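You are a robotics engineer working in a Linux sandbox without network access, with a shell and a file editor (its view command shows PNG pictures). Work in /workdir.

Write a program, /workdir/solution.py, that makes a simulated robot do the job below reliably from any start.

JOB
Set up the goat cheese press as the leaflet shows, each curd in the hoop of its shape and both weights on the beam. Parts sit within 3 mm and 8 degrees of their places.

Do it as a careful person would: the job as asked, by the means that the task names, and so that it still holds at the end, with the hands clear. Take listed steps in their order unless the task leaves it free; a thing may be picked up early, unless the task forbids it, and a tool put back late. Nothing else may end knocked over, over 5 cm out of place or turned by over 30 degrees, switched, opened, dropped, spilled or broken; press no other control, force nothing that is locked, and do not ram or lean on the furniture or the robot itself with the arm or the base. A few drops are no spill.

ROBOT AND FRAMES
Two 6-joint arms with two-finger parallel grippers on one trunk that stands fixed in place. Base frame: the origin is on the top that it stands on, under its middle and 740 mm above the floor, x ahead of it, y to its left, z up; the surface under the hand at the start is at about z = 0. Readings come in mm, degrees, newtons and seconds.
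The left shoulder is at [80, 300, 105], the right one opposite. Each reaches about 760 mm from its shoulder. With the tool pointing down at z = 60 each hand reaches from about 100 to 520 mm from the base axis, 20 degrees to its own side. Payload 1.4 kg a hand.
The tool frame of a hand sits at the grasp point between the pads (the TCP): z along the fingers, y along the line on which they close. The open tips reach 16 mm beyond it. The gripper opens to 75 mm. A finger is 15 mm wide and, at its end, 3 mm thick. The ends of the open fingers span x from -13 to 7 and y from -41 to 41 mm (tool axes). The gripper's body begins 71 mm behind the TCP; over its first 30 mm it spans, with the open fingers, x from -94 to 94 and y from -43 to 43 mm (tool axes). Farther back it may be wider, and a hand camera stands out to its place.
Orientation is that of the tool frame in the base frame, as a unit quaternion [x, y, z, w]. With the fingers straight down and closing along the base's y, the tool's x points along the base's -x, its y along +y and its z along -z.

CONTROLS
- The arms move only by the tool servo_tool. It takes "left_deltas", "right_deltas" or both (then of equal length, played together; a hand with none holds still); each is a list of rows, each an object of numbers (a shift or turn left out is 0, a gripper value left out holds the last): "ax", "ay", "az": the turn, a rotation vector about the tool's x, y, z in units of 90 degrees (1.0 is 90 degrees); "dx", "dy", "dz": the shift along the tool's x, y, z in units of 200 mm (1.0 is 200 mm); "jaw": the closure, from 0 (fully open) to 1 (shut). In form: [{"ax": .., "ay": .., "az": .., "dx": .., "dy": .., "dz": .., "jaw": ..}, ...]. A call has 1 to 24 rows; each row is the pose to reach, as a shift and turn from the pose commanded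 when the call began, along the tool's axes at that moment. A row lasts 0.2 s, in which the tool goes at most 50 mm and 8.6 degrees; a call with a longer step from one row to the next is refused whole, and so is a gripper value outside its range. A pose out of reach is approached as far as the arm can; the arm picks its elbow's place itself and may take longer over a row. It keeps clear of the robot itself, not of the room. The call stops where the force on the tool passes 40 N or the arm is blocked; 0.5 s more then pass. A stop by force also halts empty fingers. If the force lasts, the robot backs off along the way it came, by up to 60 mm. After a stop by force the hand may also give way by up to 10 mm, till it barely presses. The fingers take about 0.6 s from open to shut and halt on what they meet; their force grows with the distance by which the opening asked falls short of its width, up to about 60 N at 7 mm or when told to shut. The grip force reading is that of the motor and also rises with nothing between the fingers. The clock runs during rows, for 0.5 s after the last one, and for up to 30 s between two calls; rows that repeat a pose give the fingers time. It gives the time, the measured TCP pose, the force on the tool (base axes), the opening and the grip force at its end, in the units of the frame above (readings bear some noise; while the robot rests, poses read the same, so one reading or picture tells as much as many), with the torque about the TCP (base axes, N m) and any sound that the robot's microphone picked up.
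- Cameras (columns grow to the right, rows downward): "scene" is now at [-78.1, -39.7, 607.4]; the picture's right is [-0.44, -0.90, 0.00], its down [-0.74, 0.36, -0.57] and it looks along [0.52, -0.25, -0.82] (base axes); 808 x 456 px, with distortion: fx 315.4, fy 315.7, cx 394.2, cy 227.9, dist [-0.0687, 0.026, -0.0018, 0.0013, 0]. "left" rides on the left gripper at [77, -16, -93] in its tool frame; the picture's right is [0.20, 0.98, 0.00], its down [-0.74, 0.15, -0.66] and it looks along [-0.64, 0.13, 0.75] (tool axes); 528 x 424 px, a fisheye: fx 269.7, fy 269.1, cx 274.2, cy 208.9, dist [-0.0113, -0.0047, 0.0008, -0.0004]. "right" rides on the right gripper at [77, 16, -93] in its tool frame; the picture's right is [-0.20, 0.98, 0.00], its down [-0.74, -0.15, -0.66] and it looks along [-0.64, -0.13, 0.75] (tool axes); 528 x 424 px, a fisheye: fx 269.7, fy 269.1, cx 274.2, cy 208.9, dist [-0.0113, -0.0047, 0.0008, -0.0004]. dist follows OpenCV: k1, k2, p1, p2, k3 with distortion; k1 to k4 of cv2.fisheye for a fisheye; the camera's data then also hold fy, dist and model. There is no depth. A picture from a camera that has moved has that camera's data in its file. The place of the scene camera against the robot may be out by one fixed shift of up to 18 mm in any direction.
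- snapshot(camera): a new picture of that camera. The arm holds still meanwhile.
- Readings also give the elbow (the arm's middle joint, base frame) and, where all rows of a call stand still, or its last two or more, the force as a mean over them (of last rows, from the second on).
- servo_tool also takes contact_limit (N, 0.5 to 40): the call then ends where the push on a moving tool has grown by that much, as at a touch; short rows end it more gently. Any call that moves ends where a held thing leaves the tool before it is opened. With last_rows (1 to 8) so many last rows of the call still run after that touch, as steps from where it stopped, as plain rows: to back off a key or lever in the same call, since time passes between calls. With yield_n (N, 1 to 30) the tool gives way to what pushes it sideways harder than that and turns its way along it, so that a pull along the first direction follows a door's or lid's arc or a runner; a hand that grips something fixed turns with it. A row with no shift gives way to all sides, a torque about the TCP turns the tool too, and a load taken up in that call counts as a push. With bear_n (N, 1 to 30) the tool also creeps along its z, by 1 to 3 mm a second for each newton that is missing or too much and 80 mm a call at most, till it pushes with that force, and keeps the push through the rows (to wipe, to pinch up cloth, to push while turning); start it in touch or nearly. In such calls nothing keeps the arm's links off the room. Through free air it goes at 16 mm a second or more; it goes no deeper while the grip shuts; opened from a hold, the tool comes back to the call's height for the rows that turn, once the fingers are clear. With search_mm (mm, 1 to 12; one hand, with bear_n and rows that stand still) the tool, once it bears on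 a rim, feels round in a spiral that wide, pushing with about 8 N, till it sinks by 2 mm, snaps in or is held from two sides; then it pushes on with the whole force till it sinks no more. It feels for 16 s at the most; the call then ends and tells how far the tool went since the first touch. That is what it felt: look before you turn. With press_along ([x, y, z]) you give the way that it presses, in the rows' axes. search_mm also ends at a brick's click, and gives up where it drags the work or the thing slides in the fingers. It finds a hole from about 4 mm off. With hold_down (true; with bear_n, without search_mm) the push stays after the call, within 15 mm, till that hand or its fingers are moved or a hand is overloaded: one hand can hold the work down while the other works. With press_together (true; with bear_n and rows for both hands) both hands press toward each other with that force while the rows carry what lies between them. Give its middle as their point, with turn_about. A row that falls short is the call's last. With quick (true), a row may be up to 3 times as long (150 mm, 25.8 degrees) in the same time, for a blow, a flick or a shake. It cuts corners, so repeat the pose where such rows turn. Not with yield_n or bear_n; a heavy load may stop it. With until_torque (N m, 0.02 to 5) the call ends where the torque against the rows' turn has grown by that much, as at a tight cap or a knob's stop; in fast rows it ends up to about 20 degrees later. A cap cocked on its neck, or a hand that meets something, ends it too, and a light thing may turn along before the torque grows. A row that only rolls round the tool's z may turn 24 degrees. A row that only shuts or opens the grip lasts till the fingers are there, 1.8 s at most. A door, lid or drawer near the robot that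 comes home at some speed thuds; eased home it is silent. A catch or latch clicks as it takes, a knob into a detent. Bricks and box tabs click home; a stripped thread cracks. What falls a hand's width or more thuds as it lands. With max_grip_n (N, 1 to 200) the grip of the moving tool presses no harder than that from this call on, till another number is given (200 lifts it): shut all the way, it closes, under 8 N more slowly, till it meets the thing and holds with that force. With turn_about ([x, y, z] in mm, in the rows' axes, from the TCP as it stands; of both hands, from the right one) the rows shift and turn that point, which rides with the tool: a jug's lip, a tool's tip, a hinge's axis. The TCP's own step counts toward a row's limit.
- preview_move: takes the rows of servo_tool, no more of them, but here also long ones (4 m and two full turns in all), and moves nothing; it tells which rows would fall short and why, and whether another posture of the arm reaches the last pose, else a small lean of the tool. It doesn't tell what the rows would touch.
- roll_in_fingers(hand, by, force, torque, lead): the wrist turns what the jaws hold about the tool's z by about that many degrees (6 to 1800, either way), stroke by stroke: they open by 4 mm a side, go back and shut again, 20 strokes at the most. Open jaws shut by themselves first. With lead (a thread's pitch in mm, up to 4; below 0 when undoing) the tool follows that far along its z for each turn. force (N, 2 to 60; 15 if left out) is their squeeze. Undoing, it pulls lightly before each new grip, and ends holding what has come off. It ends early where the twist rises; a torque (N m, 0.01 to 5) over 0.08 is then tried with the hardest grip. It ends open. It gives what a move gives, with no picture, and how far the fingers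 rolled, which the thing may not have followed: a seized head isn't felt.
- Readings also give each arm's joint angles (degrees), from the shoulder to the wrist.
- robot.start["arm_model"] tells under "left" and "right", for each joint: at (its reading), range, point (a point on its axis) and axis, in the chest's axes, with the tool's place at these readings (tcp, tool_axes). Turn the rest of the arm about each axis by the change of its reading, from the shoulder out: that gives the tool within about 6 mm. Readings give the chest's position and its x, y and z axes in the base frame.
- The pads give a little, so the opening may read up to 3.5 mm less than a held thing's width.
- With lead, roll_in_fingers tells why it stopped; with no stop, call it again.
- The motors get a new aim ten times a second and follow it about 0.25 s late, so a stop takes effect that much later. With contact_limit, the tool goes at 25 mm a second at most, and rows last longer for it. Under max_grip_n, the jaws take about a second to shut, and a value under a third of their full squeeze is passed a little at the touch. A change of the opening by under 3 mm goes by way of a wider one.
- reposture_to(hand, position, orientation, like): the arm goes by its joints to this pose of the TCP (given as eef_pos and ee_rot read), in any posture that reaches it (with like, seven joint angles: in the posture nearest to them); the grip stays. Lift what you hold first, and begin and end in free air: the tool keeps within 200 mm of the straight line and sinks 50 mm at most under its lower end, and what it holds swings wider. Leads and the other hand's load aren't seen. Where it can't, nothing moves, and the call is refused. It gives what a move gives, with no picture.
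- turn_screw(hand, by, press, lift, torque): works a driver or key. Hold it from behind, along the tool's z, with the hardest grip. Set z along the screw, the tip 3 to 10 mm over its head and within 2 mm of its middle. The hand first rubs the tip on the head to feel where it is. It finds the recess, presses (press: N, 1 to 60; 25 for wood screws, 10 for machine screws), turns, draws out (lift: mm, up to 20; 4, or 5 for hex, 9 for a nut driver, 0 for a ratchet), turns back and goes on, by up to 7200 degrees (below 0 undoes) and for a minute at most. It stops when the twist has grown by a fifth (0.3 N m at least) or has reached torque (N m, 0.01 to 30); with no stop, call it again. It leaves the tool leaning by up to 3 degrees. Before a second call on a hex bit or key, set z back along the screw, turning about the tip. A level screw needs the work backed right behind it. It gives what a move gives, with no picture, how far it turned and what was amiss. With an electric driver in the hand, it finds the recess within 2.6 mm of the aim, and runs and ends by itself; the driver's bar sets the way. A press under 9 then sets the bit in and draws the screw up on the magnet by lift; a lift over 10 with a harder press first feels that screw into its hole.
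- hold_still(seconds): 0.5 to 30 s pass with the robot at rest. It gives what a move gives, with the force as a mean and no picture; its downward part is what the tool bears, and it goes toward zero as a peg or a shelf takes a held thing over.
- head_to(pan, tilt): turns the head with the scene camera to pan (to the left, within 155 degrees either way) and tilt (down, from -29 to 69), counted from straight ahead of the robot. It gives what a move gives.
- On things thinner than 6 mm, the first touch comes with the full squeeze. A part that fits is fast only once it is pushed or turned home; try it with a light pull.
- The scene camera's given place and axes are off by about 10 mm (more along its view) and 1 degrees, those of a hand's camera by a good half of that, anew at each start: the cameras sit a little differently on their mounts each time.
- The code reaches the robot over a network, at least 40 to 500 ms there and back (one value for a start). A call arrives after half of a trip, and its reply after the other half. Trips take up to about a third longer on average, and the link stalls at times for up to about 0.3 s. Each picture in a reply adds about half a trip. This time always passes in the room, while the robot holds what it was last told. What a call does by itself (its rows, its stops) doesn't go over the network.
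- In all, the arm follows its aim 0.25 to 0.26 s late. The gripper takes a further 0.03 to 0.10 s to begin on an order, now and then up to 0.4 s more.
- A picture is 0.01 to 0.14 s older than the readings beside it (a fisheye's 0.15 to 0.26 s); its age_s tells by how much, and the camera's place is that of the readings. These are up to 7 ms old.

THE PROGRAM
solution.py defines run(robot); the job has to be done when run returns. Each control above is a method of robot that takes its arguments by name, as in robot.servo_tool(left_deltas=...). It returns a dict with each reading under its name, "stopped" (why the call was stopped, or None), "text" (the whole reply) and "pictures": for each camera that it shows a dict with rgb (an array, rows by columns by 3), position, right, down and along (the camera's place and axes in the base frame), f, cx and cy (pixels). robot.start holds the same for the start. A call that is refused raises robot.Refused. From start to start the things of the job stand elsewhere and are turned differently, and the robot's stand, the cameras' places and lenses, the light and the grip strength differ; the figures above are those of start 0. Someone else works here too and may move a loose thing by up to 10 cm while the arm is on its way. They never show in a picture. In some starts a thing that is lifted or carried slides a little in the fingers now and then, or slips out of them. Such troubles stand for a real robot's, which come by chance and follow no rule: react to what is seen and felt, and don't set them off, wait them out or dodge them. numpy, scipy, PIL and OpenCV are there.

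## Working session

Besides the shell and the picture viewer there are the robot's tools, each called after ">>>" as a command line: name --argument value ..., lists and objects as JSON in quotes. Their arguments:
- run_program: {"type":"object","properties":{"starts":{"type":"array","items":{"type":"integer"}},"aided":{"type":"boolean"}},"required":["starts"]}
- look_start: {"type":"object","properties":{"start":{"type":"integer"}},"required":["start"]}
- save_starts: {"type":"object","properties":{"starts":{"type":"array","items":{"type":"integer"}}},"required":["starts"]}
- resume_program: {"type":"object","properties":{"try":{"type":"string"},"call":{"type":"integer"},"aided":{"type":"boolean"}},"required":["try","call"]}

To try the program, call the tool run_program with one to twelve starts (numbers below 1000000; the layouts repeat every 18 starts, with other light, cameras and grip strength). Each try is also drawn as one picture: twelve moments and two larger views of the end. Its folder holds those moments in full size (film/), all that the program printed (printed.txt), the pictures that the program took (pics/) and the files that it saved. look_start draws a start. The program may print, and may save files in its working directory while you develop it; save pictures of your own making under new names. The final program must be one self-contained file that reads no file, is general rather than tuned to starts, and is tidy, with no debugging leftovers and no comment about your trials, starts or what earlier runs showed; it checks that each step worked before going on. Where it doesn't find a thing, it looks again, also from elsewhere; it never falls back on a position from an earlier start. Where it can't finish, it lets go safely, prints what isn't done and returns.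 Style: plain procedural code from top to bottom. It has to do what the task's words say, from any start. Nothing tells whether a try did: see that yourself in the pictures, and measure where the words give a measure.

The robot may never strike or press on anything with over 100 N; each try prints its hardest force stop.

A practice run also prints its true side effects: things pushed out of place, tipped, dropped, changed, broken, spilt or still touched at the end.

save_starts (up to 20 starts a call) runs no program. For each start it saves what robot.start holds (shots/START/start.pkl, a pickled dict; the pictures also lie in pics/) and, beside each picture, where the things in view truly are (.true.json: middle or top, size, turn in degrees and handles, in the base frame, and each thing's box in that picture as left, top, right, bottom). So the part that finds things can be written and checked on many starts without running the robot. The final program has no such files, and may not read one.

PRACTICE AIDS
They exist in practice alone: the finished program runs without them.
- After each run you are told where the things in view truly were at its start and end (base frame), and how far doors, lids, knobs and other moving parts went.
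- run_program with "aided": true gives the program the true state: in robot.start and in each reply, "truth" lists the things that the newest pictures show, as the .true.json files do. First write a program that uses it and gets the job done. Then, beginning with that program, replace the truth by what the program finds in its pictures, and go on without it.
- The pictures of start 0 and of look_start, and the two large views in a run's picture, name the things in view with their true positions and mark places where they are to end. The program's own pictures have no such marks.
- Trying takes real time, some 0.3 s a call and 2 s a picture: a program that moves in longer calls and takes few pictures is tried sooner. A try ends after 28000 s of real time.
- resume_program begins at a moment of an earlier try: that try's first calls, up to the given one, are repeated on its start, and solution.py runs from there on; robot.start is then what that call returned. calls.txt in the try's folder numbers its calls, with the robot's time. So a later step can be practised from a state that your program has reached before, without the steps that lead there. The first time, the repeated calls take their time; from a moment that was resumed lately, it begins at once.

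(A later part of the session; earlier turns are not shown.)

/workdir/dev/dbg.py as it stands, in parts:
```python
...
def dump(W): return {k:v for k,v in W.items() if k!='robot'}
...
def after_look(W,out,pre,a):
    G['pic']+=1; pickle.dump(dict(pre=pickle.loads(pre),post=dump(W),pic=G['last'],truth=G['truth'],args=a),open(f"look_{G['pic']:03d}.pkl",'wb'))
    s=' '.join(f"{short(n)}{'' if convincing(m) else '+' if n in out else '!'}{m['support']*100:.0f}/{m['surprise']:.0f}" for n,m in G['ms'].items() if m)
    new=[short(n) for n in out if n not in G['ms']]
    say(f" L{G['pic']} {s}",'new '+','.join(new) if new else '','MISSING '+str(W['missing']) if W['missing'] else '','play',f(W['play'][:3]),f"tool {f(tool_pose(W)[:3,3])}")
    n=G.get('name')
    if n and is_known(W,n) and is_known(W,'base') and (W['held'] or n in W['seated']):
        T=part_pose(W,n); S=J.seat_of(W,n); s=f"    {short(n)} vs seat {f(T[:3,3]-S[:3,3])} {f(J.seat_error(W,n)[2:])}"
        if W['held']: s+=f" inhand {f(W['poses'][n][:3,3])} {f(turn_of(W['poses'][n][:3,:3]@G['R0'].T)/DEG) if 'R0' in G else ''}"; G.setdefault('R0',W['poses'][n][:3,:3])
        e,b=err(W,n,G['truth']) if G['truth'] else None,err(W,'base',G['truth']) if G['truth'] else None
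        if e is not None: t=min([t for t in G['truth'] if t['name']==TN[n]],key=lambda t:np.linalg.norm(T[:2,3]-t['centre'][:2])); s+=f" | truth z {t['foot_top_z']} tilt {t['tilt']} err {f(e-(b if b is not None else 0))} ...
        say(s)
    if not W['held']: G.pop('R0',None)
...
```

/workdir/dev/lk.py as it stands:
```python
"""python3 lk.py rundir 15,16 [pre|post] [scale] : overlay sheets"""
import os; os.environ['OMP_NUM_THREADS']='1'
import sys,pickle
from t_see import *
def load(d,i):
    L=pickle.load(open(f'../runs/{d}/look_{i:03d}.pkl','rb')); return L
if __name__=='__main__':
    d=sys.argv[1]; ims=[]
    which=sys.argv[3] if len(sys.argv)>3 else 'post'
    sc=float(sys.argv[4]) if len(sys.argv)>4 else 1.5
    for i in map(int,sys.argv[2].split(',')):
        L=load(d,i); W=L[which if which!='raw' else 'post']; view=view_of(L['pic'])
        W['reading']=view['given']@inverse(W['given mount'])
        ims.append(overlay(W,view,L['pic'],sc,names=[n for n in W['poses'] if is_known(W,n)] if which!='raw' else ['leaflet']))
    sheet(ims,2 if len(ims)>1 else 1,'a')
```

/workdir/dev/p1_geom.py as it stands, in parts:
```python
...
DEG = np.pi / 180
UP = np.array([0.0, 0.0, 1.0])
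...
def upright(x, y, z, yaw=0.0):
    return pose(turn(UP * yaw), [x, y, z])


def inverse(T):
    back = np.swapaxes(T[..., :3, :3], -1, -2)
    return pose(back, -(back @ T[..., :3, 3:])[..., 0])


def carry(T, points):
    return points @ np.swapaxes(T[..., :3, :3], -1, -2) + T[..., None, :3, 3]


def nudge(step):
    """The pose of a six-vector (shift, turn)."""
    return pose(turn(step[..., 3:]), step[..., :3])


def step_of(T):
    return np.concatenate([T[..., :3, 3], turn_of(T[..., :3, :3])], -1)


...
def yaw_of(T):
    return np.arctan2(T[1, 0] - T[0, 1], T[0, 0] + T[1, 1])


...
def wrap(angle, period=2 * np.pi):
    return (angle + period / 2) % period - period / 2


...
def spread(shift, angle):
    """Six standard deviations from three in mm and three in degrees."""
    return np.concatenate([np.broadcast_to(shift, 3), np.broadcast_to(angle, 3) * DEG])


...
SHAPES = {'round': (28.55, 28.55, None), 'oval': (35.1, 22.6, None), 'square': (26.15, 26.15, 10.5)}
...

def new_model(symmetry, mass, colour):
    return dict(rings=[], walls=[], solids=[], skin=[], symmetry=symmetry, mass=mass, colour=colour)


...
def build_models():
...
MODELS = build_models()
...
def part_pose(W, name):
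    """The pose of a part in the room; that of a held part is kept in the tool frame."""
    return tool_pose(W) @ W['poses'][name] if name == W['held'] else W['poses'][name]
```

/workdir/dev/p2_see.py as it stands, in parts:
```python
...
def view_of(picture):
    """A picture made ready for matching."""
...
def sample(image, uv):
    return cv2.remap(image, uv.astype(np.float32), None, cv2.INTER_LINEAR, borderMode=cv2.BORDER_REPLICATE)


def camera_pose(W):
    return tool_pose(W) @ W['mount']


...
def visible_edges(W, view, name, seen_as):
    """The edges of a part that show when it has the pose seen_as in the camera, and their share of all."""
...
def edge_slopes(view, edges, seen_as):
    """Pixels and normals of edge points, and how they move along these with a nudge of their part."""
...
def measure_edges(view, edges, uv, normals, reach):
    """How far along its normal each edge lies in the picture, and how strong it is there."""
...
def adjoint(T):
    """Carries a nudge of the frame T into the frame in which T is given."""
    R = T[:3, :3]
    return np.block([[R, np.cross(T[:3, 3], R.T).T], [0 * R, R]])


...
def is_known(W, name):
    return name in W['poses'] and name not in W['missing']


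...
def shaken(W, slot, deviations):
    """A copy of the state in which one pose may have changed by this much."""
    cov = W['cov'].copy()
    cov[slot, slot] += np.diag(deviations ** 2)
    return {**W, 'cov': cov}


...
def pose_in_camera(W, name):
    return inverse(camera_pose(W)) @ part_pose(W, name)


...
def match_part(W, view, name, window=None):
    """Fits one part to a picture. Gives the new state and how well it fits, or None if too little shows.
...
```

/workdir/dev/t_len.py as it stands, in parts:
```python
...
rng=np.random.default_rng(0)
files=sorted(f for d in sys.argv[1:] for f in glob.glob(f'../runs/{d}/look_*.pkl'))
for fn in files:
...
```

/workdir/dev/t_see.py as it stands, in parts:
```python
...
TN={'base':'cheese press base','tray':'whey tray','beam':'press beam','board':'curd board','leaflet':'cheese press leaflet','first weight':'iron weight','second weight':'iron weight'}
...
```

```bash
cd /workdir; cat > /tmp/q.py <<'E'
import re,sys,numpy as np
np.set_printoptions(precision=1,suppress=True,linewidth=170)
for d in ['008_start2','008_start4']:
    L=open(f'/workdir/runs/{d}/dbg.txt').read().split('\n'); calls=[]; name=''
    for l in L:
        if l.startswith('set_in_seat ') and '->' not in l: name=l[12:].split(' (')[0]; calls=[]
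        m=re.match(r'  #(\d+) t(\d+) (\d+)r ([\d.]+)mm (.*?)-> \[(.*?)\] F \[(.*?)\] op ([\d.]+)',l)
        if m: calls.append((np.array(m[6].split(),float),np.array(m[7].split(),float),float(m[4]),'STOP' in l,float(m[8])))
        if l.startswith('set_in_seat -> True'):
            a,b,c=calls[-3:]; print(f'{name:16s} lower',b[0]-a[0],b[2],'F',b[1],'stop' if b[3] else '','release',c[0]-b[0],'F',c[1])
        if l.startswith('SEATED'): print('      ',l[l.index('est'):])
E
python3 /tmp/q.py
```

```text
tray             lower [ -1.3  -0.4 -10.3] 12.1 F [1.9 1.5 5.7]  release [-0.1  0.3  0.1] F [ 0.4 -0.4  0.1]
       est True [1.6 1.0 0.2 -0.2] true True [0.0 -1.0 0.0 0.0 -1.0]
square plate     lower [-0.1  0.1 -6.7] 7.8 F [ 1.7 -0.5  6.2]  release [ 0.6 -0.2  0.4] F [-0.3 -0.7  0.3]
       est True [1.0 0.2 0.0 0.1] true True [0.0 -2.0 0.0 0.0 -1.0]
round plate      lower [-0.3 -1.  -6. ] 7.4 F [-3.6  0.7  4.2]  release [-1.2  1.8 -0.2] F [-0.7  0.6  1.6]
       est True [2.7 0.1 0.0 0.0] true False [-1.0 -1.0 -1.0 5.0 0.0]
round plate      lower [ 0.   0.4 -6.5] 7.7 F [ 0.1 -0.1  4.8]  release [ 0.7 -0.7 -0.3] F [-1.2  0.2  0.6]
       est True [2.7 0.1 0.0 0.0] true True [-1.0 -1.0 0.0 0.0 0.0]
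oval plate       lower [ 0.8  1.4 -6.1] 7.3 F [ 0.1  0.  -0.4]  release [ 0.2 -0.2 -0.5] F [-0.2 -0.7 -0.1]
       est True [0.8 0.0 0.0 -0.1] true True [-1.1 0.0 0.0 0.0 -1.0]
square hoop      lower [  0.   -0.1 -10.6] 11.5 F [ 1.1 -0.2  2.3]  release [-0.3 -0.5 -1. ] F [-0.6 -0.3  0.6]
       est True [0.9 0.3 0.1 0.3] true True [0.0 -1.0 -0.2 0.0 1.0]
round hoop       lower [ -0.2  -0.7 -11.5] 12.0 F [-0.3 -0.4  0.2]  release [-0.1  0.   0.1] F [-0.3  0.1 -0.3]
       est True [1.2 0.3 0.0 0.0] true True [-2.0 -1.0 -0.2 0.0 0.0]
oval hoop        lower [-1.1  0.2 -9.9] 11.1 F [0.4 0.2 3.3]  release [-0.1  0.3 -0.5] F [ 0.7 -0.7  1.4]
       est True [1.0 0.4 0.1 0.2] true True [-0.1 -1.0 -0.2 0.0 0.0]
square curd      lower [ -1.5   0.  -16.7] 15.9 F [ 0.8 -0.1  0.8]  release [0.6 0.7 0.7] F [ 0.5 -0.2 -0.1]
       est True [2.3 -0.5 2.5 -0.4] true True [-1.0 -2.0 0.0 0.0 0.0]
round curd       lower [ -0.1  -0.4 -15. ] 15.3 F [0.2 0.2 0.6]  release [1.1 0.1 0.3] F [-1.3  0.2  0.3]
       est True [0.3 0.0 0.0 0.0] true True [-1.0 -1.0 0.0 0.0 0.0]
oval curd        lower [ -1.4   0.1 -15.6] 15.9 F [ 1.3 -0.5  0.6]  release [ 1.  -0.6  0.1] F [0.4 0.5 0.4]
       est True [1.4 -0.6 3.3 -1.6] true True [0.9 -1.0 0.0 0.0 -2.0]
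square follower  lower [  0.4   0.1 -15.1] 15.5 F [0.1 0.6 2.7]  release [-0.9  0.3 -0.3] F [ 0.  -0.5  0.3]
       est True [0.9 -0.0 0.1 0.4] true True [0.0 0.0 0.0 0.0 1.0]
round follower   lower [ -0.3  -0.4 -14.5] 15.4 F [0.5 0.3 3.2]  release [ 0.1  0.4 -0.7] F [ 0.5 -1.   0.9]
       est True [0.4 0.0 0.1 0.0] true True [-1.0 -1.0 0.0 0.0 0.0]
oval follower    lower [  0.4   0.4 -15.1] 15.7 F [ 1.4 -1.1  3.7]  release [-0.1 -0.3 -0.3] F [ 0.8 -0.9  1.2]
       est True [0.9 -0.1 0.0 -0.4] true True [-1.1 0.0 0.0 0.0 0.0]
beam             lower [  0.   -0.4 -43.6] 44.5 F [ 2.4 -1.3  1.8]  release [0.5 0.7 0.1] F [0.8 0.6 0.4]
       est True [0.4 0.2 0.0 -0.1] true True [0.0 0.0 0.0 0.0 0.0]
first weight     lower [ -0.2  -0.4 -26.4] 27.2 F [ 0.7 -0.2 -4.2]  release [1.4 0.1 1.2] F [-0.7  0.2 -1.8]
       est True [0.9 -0.0 0.1 0.0] true True [1.0 -1.0 0.0 0.0 0.0]
second weight    lower [  1.    0.5 -25.9] 27.1 F [-0.4  0.7 -3.8]  release [ 5.5 -1.8  1.7] F [ 0.8  0.1 -0.1]
       est True [0.9 -0.0 0.1 0.0] true True [1.0 0.0 0.0 0.0 0.0]
tray             lower [ -0.5   0.  -10. ] 11.6 F [1.1 1.8 7.1]  release [ 0.5 -0.5 -1.6] F [-0.5 -0.4 -0.7]
       est True [1.3 0.9 0.1 0.1] true True [-0.1 -1.0 0.0 0.0 1.0]
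square plate     lower [ 0.2  0.1 -5.8] 6.5 F [0.1 0.4 0.3]  release [-0.3 -0.1  0.2] F [1.6 0.  0.6]
       est True [1.0 0.4 0.1 0.4] true True [-0.5 0.9 0.0 0.0 1.0]
round plate      lower [-0.2 -0.2 -6.3] 7.7 F [0.7 0.1 1.6]  release [-0.9  0.4  0.1] F [1.5 0.6 2.4]
       est True [1.6 0.3 0.1 0.0] true True [1.4 -2.0 0.0 0.0 0.0]
oval plate       lower [ 0.2  0.  -6.5] 7.4 F [1.1 1.2 4.6]  release [-0.2  0.  -0.4] F [-0.1 -0.3  1.4]
       est True [1.2 0.5 0.1 -0.3] true True [0.9 -0.2 0.0 0.0 0.0]
square hoop      lower [-0.6 -0.5 -8.8] 11.0 F [-0.8  0.   4.7]  release [-0.4 -1.  -1.6] F [0.  0.5 1.6]
       est True [0.3 0.3 0.1 -0.1] true True [1.5 0.7 -0.2 0.0 1.0]
round hoop       lower [-0.1 -0.7 -9.8] 11.4 F [1.1 1.2 4.4]  release [-0.8 -0.2 -1.3] F [-0.8  0.2  1.4]
       est True [0.4 0.4 0.1 0.0] true True [1.4 -2.0 -0.2 0.0 0.0]
oval hoop        lower [ -0.3   0.1 -10.6] 11.3 F [ 1.2 -0.1  3.6]  release [-0.8  0.4 -0.6] F [0.7 0.1 1.6]
       est True [0.6 0.4 0.1 0.5] true True [1.9 -0.3 -0.2 0.0 1.0]
square curd      lower [ -1.8  -1.1 -14.7] 15.2 F [ 0.8  0.  -0.4]  release [ 1.   0.8 -0.6] F [ 0.9 -0.4  0.7]
       est True [1.3 -0.1 0.1 -0.2] true True [0.4 -0.2 0.0 0.0 1.0]
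round curd       lower [ -0.7  -0.3 -14.1] 14.9 F [ 1.1 -0.5 -0.6]  release [ 1.3 -0.3  0. ] F [-2.1  0.  -0.5]
       est True [0.8 0.0 0.0 0.0] true True [1.4 -2.0 0.0 0.0 0.0]
oval curd        lower [  0.4  -1.1 -13.2] 14.3 F [-0.3  0.6 -0.6]  release [ 1.1 -0.3  0.2] F [-0.6  2.   0.8]
       est True [1.8 -0.1 0.3 -1.9] true True [2.1 1.7 0.0 0.0 -1.0]
square follower  lower [ -0.3   0.  -14.6] 15.3 F [ 0.8 -0.4  3.9]  release [ 0.1  0.6 -0.1] F [ 0.1 -0.7  1.3]
       est True [0.2 -0.0 0.0 -0.2] true True [1.6 1.7 0.0 0.0 1.0]
round follower   lower [  0.1   0.3 -15. ] 15.8 F [ 1.1 -0.7  2.9]  release [-0.5  0.3  0. ] F [ 1.7 -0.1  1.1]
       est True [0.5 -0.0 0.2 0.0] true True [0.4 -1.9 0.0 0.0 0.0]
oval follower    lower [ -0.2   1.  -14. ] 15.1 F [-0.3 -0.8  2. ]  release [-0.4 -0.1 -0.5] F [0.5 0.2 0.9]
       est True [0.5 -0.0 0.1 0.1] true True [1.0 0.8 0.0 0.0 0.0]
beam             lower [  0.4  -0.5 -43.2] 44.4 F [ 1.  -0.1  0.1]  release [-0.1 -0.4 -0.2] F [ 0.  -1.3  0.9]
       est True [0.8 0.0 0.2 -0.3] true True [-1.0 0.1 0.0 0.0 0.0]
first weight     lower [  0.5   0.4 -25.8] 26.8 F [ 1.4  0.  -2.1]  release [3.  1.3 1.5] F [ 1.  -0.7 -0.4]
       est True [0.3 -0.1 0.1 0.0] true True [-0.3 -0.3 0.0 0.0 0.0]
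second weight    lower [  0.    0.2 -24.3] 26.4 F [ 1.6 -0.2 -3.2]  release [ 1.7  0.6 -0.1] F [ 1.4 -1.5  0.2]
       est True [0.4 -0.0 0.1 0.0] true True [-0.7 0.4 0.0 0.0 0.0]
```

```bash
cd /workdir/dev; OMP_NUM_THREADS=1 python3 zoom.py 008_start2 37:tra 39:tra 37:rp 39:rp 38:rp 42:rp
```

```text
(no output)
```

View /workdir/v/a.png

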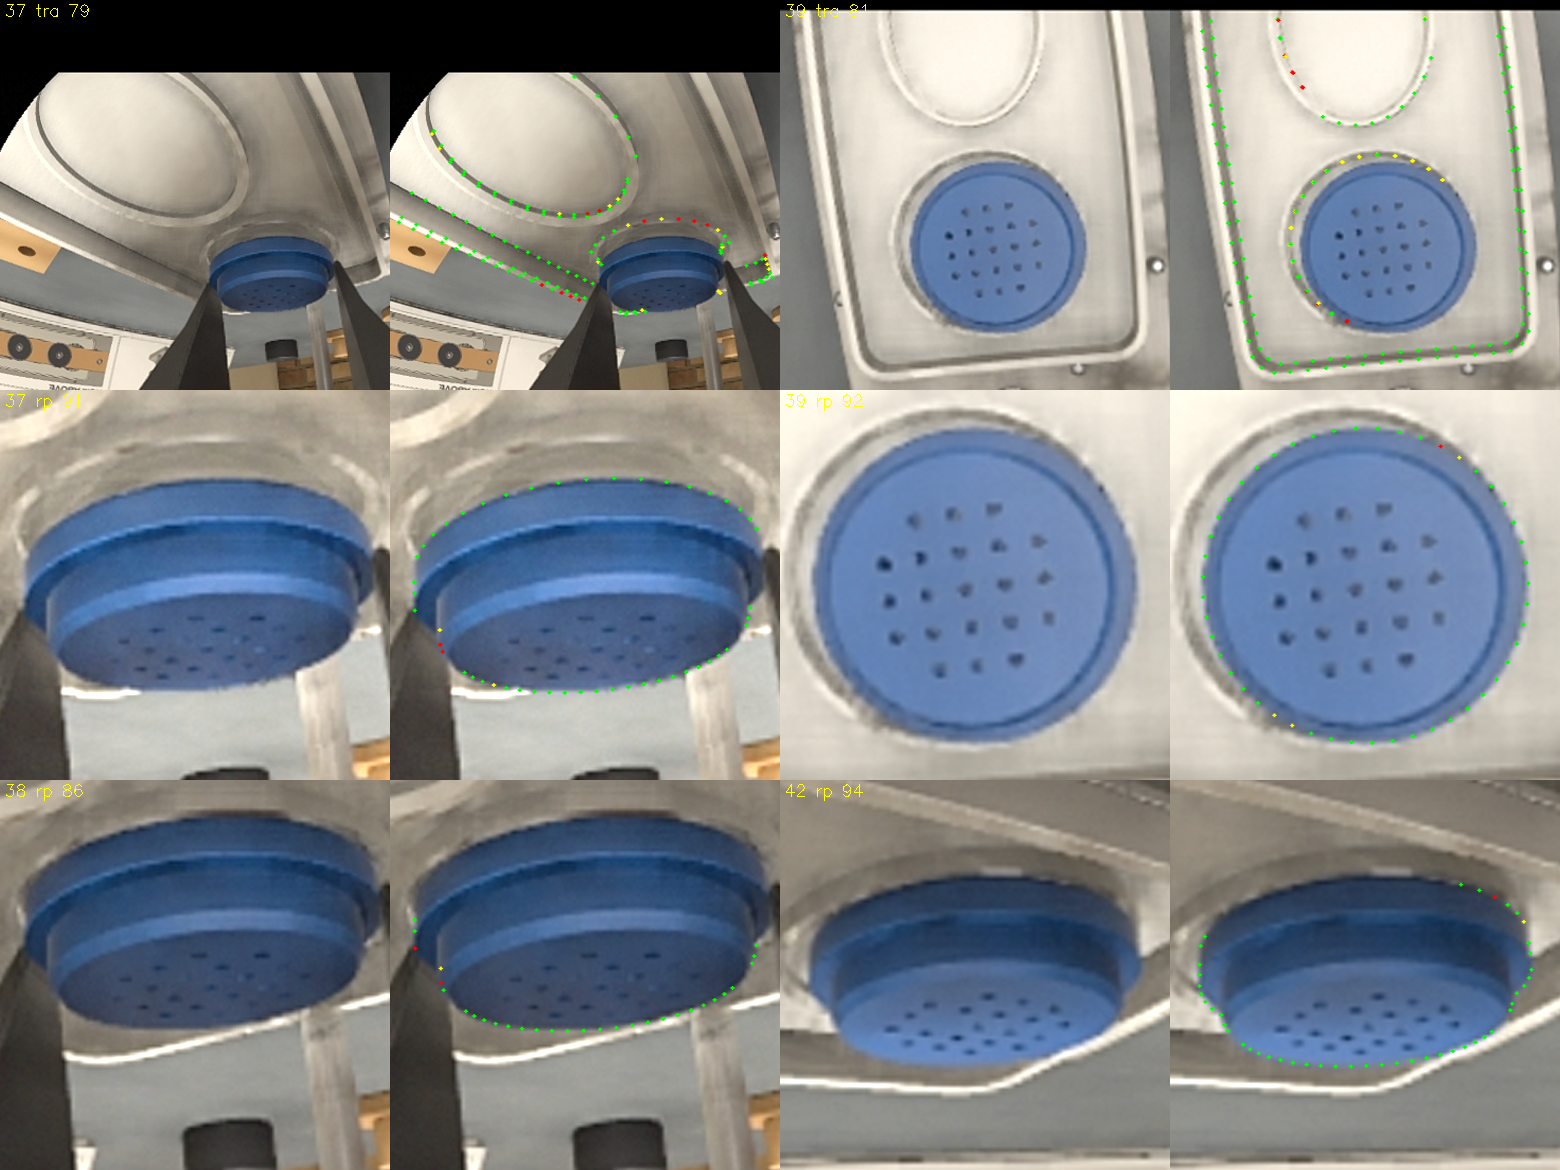

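```bash
cd /workdir/dev; cat > ba3.py <<'E'
"""bundle adjustment of edge geometry from aided runs; python3 ba3.py runs..."""
from lk import *
import p1_geom as P, p2_see as S, collections
from scipy.spatial import cKDTree
import scipy.sparse as sp
from scipy.linalg import cho_factor,cho_solve
np.set_printoptions(precision=2,suppress=True,linewidth=170)
REC=collections.defaultdict(list); _ae=P.add_edges
def ae(model,shape,counts,profile,centre=(0,0),colour=None,skip=()):
    nr,nw=len(model['rings']),len(model['walls']); _ae(model,shape,counts,profile,centre,colour,skip)
    REC[id(model)].append((shape,centre,profile,model['rings'][nr:],model['walls'][nw:],skip))
P.add_edges=ae; M=P.build_models(); PAR={}; VAL={}
def par(k,v): 
    if k not in PAR: PAR[k]=len(PAR); VAL[k]=v
    return PAR[k]
SH={v:k for k,v in SHAPES.items()}
def shape_cols(kind,shape,centre,pts,nr,off):
    """list of (param,dxyz)"""
    out=[]; rel=pts[:,:2]-centre; z=0*rel[:,:1]; a,b,r=shape
    nm=SH.get(shape) or f'{kind}{a}'
    if r is None and a==b: da=nr; db=None
    elif r is None: da=np.c_[rel[:,0]/(a+off),z]; db=np.c_[z,rel[:,1]/(b+off)]
    else: da=np.c_[np.sign(rel[:,0])*(abs(nr[:,0])>1e-3),z]; db=np.c_[z,np.sign(rel[:,1])*(abs(nr[:,1])>1e-3)]
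    if a==b:
        if nm=='square': out.append((par(('shape',nm,'a'),a),np.c_[da+db,z]))
    else:
        if nm=='oval': out.append((par(('shape',nm,'a'),a),np.c_[da,z]))
        out.append((par(('shape',nm,'b'),b),np.c_[db,z])) if nm=='oval' else out.append((par(('shape',nm,'a(only)'),a),np.c_[da,z]))
    if r:
        c=(abs(nr[:,0])>1e-3)&(abs(nr[:,1])>1e-3); out.append((par(('shape',nm,'r'),r),np.c_[(nr-np.sign(rel))*c[:,None],z]))
    for ax in (0,1):
        if centre[ax] or (kind=='tray' and shape in SH and ax==0):
            e=np.zeros((len(pts),3)); e[:,ax]=np.sign(centre[ax]) if kind!='tray' else 1
            out.append((par(('at',kind,nm,ax,abs(centre[ax])),abs(centre[ax]) if kind!='tray' else centre[ax]),e))
    return out
TAB={}
for n,m in M.items():
    if n=='leaflet': continue
    kind=n.split()[-1]; rp=[];rc=[];wp=[];wc=[]
    for shape,centre,profile,rings,walls,skip in REC[id(m)]:
        tag='S' if shape in SH else shape[0]
        idx=[i for i in range(1,len(profile)-1) if i not in skip]
        for i,R in zip(idx,rings):
            off,z=profile[i]; nr=R[:,[4,3]]*[1,-1]; cols=shape_cols(kind,shape,centre,R[:,:3],nr,off)
            cols+=[(par((kind,tag,i,'off'),off),np.c_[nr,0*nr[:,0]]),(par((kind,tag,i,'z'),z),np.tile(UP,(len(R),1)))]
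            rp.append(R[:,:3]); rc+=[[(p,d[j]) for p,d in cols] for j in range(len(R))]
        for k,(pts,nr,hs,_) in enumerate(walls):
            off=[profile[i][0] for i in range(1,len(profile)-1) if profile[i][1]<hs[0]<profile[i+1][1]][0]
            cols=shape_cols(kind,shape,centre,pts,nr,off)+[(par((kind,tag,f'wall{k}','off'),off),np.c_[nr,0*nr[:,0]])]
            for h in hs: wp.append(np.c_[pts,np.full(len(pts),h)]); wc+=[[(p,d[j]) for p,d in cols] for j in range(len(pts))]
    TAB[n]=(cKDTree(np.vstack(rp)),rc,cKDTree(np.vstack(wp)) if wp else None,wc)
BIAS=par(('bias',),0); NG=len(PAR)
def geo(n,pts):
    D=np.zeros((len(pts),3,NG)); rt,rc,wt,wc=TAB[n]; d,ix=rt.query(pts)
    for j in range(len(pts)):
        for p,v in (rc[ix[j]] if d[j]<1e-4 else wc[wt.query(pts[j])[1]]): D[j,:,p]+=v
    return D
FLO={0:0,8:8,22:22,26:26,33:33,41:41,71:71,111:111,127:127}
def collect(runs):
    obs=[]; X={}; pri={}
    for d in runs:
        d,*lim=d.split(':'); n=int(lim[0]) if lim else len(glob.glob(f'../runs/{d}/look_*.pkl')); seg=0; prev=None
        for i in range(3,n+1):
            L=load(d,i); W=L['post']; view=view_of(L['pic']); cam=camera_pose(W); here=[]
            if W['held']!=prev: seg+=1; prev=W['held']
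            for name in W['poses']:
                if name=='leaflet' or not is_known(W,name): continue
                ts=[t for t in L['truth'] if t['name']==TN[name]]; T=part_pose(W,name)
                if not ts: continue
                t=min(ts,key=lambda t:np.hypot(*(T[:2,3]-t['centre'][:2])))
                if np.hypot(*(T[:2,3]-t['centre'][:2]))>35: continue
                held=name==W['held']
                if not held and (t['tilt']>0 or t['foot_top_z'][0] not in FLO): continue
                if np.linalg.norm(pose_in_camera(W,name)[:3,3])>420: continue
                m=match_part(shaken(W,SLOTS[name],spread(.5,.5)),view,name)
                if not m or m['support']<.6: continue
                sa=m['seen_as']; e=visible_edges(W,view,name,sa)
                if len(e['points'])<14: continue
                uv,nr,J=edge_slopes(view,e,sa); o,st=measure_edges(view,e,uv,nr,3)
                Jg=np.einsum('ni,nig->ng',J[:,:3],geo(name,e['points']))
                a=sample(view['image'],(uv+nr*(o[:,None]+1.5))[None])[0].mean(1); b=sample(view['image'],(uv+nr*(o[:,None]-1.5))[None])[0].mean(1); Jg[:,BIAS]=(b-a)/(a+b+1)*2
                use=np.flatnonzero(np.abs(Jg).sum(0)>0)
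                sy=MODELS[name]['symmetry']; yaw=yaw_of(T)-wrap(yaw_of(T)-t['yaw']*DEG,min(sy,np.pi)) if sy else yaw_of(T)
                key=(d,name,'held',seg) if held else (d,name,tuple(t['centre']),t['yaw'],round(yaw/1.0) if sy else 0)
                TT=upright(*t['centre'][:2],FLO.get(t['foot_top_z'][0],0),yaw)
                if key not in X: X[key]=sa if held else TT; pri[key]=None if held else (TT,sy)
                if not held and not sy: tw=yaw_of(X[key])-yaw_of(T)
                else: tw=0
                here.append(dict(cam=(d,i),key=key,sa=sa,tw=tw,J=J,Jg=Jg[:,use].astype('f4'),use=use,o=o,st=st,name=name,held=held,centre=t['centre'],dist=np.linalg.norm(sa[:3,3])))
            st=[h for h in here if not h['held']]
            if len(st)>=1:
                h=max(st,key=lambda h:len(h['o'])*(MODELS[h['name']]['symmetry']>0)); X[(d,i)]=X[h['key']]@upright(0,0,0,-h['tw'])@inverse(h['sa']); pri[(d,i)]=None; obs+=here
    return obs,X,pri
def solve(obs,X,pri,its=7):
    IX={k:NG+6*i for i,k in enumerate(X)}; N=NG+6*len(X); g=np.zeros(NG)
    for it in range(its):
        H=np.zeros((N,N)); b=np.zeros(N); stats=collections.defaultdict(list); sc=[3,2,1.2,.8,.6,.5,.5,.5,.5][it]
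        def add(ix,J,r,w): H[np.ix_(ix,ix)]+=J.T@(J*w[:,None]); b[ix]+=J.T@(w*r)
        for ob in obs:
            C,T=X[ob['cam']],X[ob['key']]; ic,ip=IX[ob['cam']]+np.arange(6),IX[ob['key']]+np.arange(6)
            rel=T if ob['held'] else inverse(C)@T; Z=np.eye(4)
            if not MODELS[ob['name']]['symmetry']: Z=upright(0,0,0,yaw_of(inverse(rel)@ob['sa']))
            A=adjoint(inverse(Z)); r=ob['o']-ob['J']@step_of(inverse(ob['sa'])@rel@Z)-ob['Jg']@g[ob['use']]
            w=np.clip(ob['st']/.2,0,1)/(1+(r/sc)**2)/.5**2*min(1,60/len(r))**.5*.3; ob['r']=r
            Jp=ob['J']@A
            if ob['held']:
                add(np.r_[ip,ob['use']],np.hstack([Jp,ob['Jg']]),r,w)
                c=np.array([0,0,MODELS[ob['name']]['height']/2]); R=(C@T)[:3,:3]; Jc=R@np.c_[np.eye(3),-np.cross(np.eye(3),c)]
                rr=ob['centre']-carry(C@T,c[None])[0]
                add(np.r_[ip,ic],np.hstack([Jc,Jc@adjoint(inverse(T))]),rr,1/.6**2/(1+(rr/1.5)**2))
            else: add(np.r_[ip,ic,ob['use']],np.hstack([Jp,-Jp@adjoint(inverse(rel)),ob['Jg']]),r,w)
            stats[ob['name'].split()[-1]].append(r[ob['st']>.1])
        for k,ix in IX.items():
            ix=ix+np.arange(6); H[ix,ix]+=1/spread(10,5)**2
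            if pri[k]: add(ix,np.eye(6),step_of(inverse(X[k])@pri[k][0]),1/spread([.35,.35,.08],[.05,.05,.35])**2)
        add(np.arange(NG),np.eye(NG),-g,np.full(NG,1/1.0**2))
        cf=cho_factor(H); dx=cho_solve(cf,b); g+=dx[:NG]
        for k,ix in IX.items(): X[k]=X[k]@nudge(dx[ix:ix+6])
    print({k:round(float(np.median(np.abs(np.concatenate(v)))),2) for k,v in stats.items()})
    return g,np.sqrt(np.diag(cho_solve(cf,np.eye(N)[:,:NG])[:NG]))
if __name__=='__main__':
    obs,X,pri=collect(sys.argv[1:]); g,sd=solve(obs,X,pri); pickle.dump((obs,X,pri,g),open('ba3.pkl','wb'))
    rows=collections.defaultdict(list)
    for k,i in PAR.items(): rows[k[:2]].append(f"{'/'.join(map(str,k[2:]))} {VAL[k]:g}>{VAL[k]+g[i]:.1f}"+('?' if sd[i]>.3 else '') if k!=('bias',) else f'{g[i]:.2f}')
    for k,v in rows.items(): print(*k,':',', '.join(v))
E
time python3 ba3.py 008_start2 008_start4 008_start0:30 007_start2:25 007_start0:25 007_start1:20
```

```text
{'base': 0.19, 'plate': 0.17, 'follower': 0.15, 'hoop': 0.19, 'beam': 0.09, 'tray': 0.19, 'weight': 0.21, 'curd': 0.17, 'board': 0.58}
shape base157.8 : a(only) 157.8>157.7
base 157.8 : 1/off 0>-1.1, 1/z 1.5>0.6, 2/off 0>-0.2, 2/z 21.8>21.5
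at base : base5/0/140.0 140>140.0, base8.7/0/140.0 140>140.0, base2.9/0/90 90>90.0, base2.9/1/54.4 54.4>54.4, base2.9/0/124.7 124.7>124.5, base2.9/1/25 25>24.9
base 5 : 3/off -1.9>-2.2, 3/z 152>151.6, wall0/off 0>-0.0
base 8.7 : 1/off 0>0.3, 1/z 22>22.4
base 2.9 : wall0/off 0>0.1
shape tray121.0 : a(only) 121>120.8, r 13.2>12.9
tray 121.0 : 1/off 0>-0.5, 1/z 1.5>0.9, 2/off 0>-0.3, 2/z 15>15.3, 3/off -4>-3.2, 3/z 15>15.1, 4/off -4>-3.2, 4/z 4.4>4.2, wall0/off 0>-0.5
at tray : round/0/78.0 -78>-77.9, oval/0/1.1 1.1>1.0, square/0/78.0 78>77.9
tray S : 1/off 4.2>4.0, 1/z 7>8.1, 3/off 1>1.0, 3/z 5.4>6.4, 4/off 1>0.6, 4/z 4>4.5
shape oval : a 35.1>35.0, b 22.6>22.5
shape square : a 26.15>26.1, r 10.5>10.3
shape beam158.0 : a(only) 158>158.0
beam 158.0 : 1/off 0>-0.3, 1/z 1.2>0.4, 2/off 0>-0.1, 2/z 16>16.1
at beam : beam5.6/0/140.0 140>139.9, beam4.2/0/45.0 45>45.0
beam 5.6 : 1/off 0>0.3, 1/z 16>16.2
beam 4.2 : 1/off 0>0.2, 1/z 16>16.4, wall0/off 0>0.3
shape board124.4 : a(only) 124.4>123.9?
board 124.4 : 1/off 0>-0.1, 1/z 1.5>1.5?, 2/off 0>-0.2, 2/z 8>8.2
weight 27.35 : 1/off 0>-0.1, 1/z 1.3>0.9, 2/off 0>0.2, 2/z 29.8>29.8, wall0/off 0>0.2
weight 7.2 : 1/off 0>-0.2, 1/z 29.8>30.8
plate S : 1/off 0>-0.3, 1/z 1.4>0.8, 2/off 0>-0.1, 2/z 7.2>7.5, 3/off -4>-4.3?, 3/z 7.2>7.2?, 4/off -4>-3.9, 4/z 13.2>13.3, 5/off -5.8>-5.5, 5/z 15>15.4, wall0/off 0>-0.0, wall1/off -4>-3.7
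hoop S : 1/off 0>-0.3, 1/z 0.7>0.3, 2/off 0>-0.0, 2/z 50>50.5, 3/off -2.4>-1.7, 3/z 50>50.5, wall0/off 0>-0.1
curd S : 1/off -4.3>-4.5, 1/z 3.3>3.5, 2/off -4.3>-4.5, 2/z 26.9>27.2, 3/off -6.8>-7.1, 3/z 30>30.4, wall0/off -4.3>-4.3
follower S : 1/off -3.9>-4.5, 1/z 3>0.5, 2/off -3.9>-3.9, 2/z 12.3>12.1, wall0/off -3.9>-4.0
follower 10.9 : 1/off 0>0.0, 1/z 12.3>12.1, 2/off 0>-0.0, 2/z 40>39.5, wall0/off 0>0.1
bias : 0.17
real	2m15.928s
user	2m12.224s
sys	0m1.567s
```

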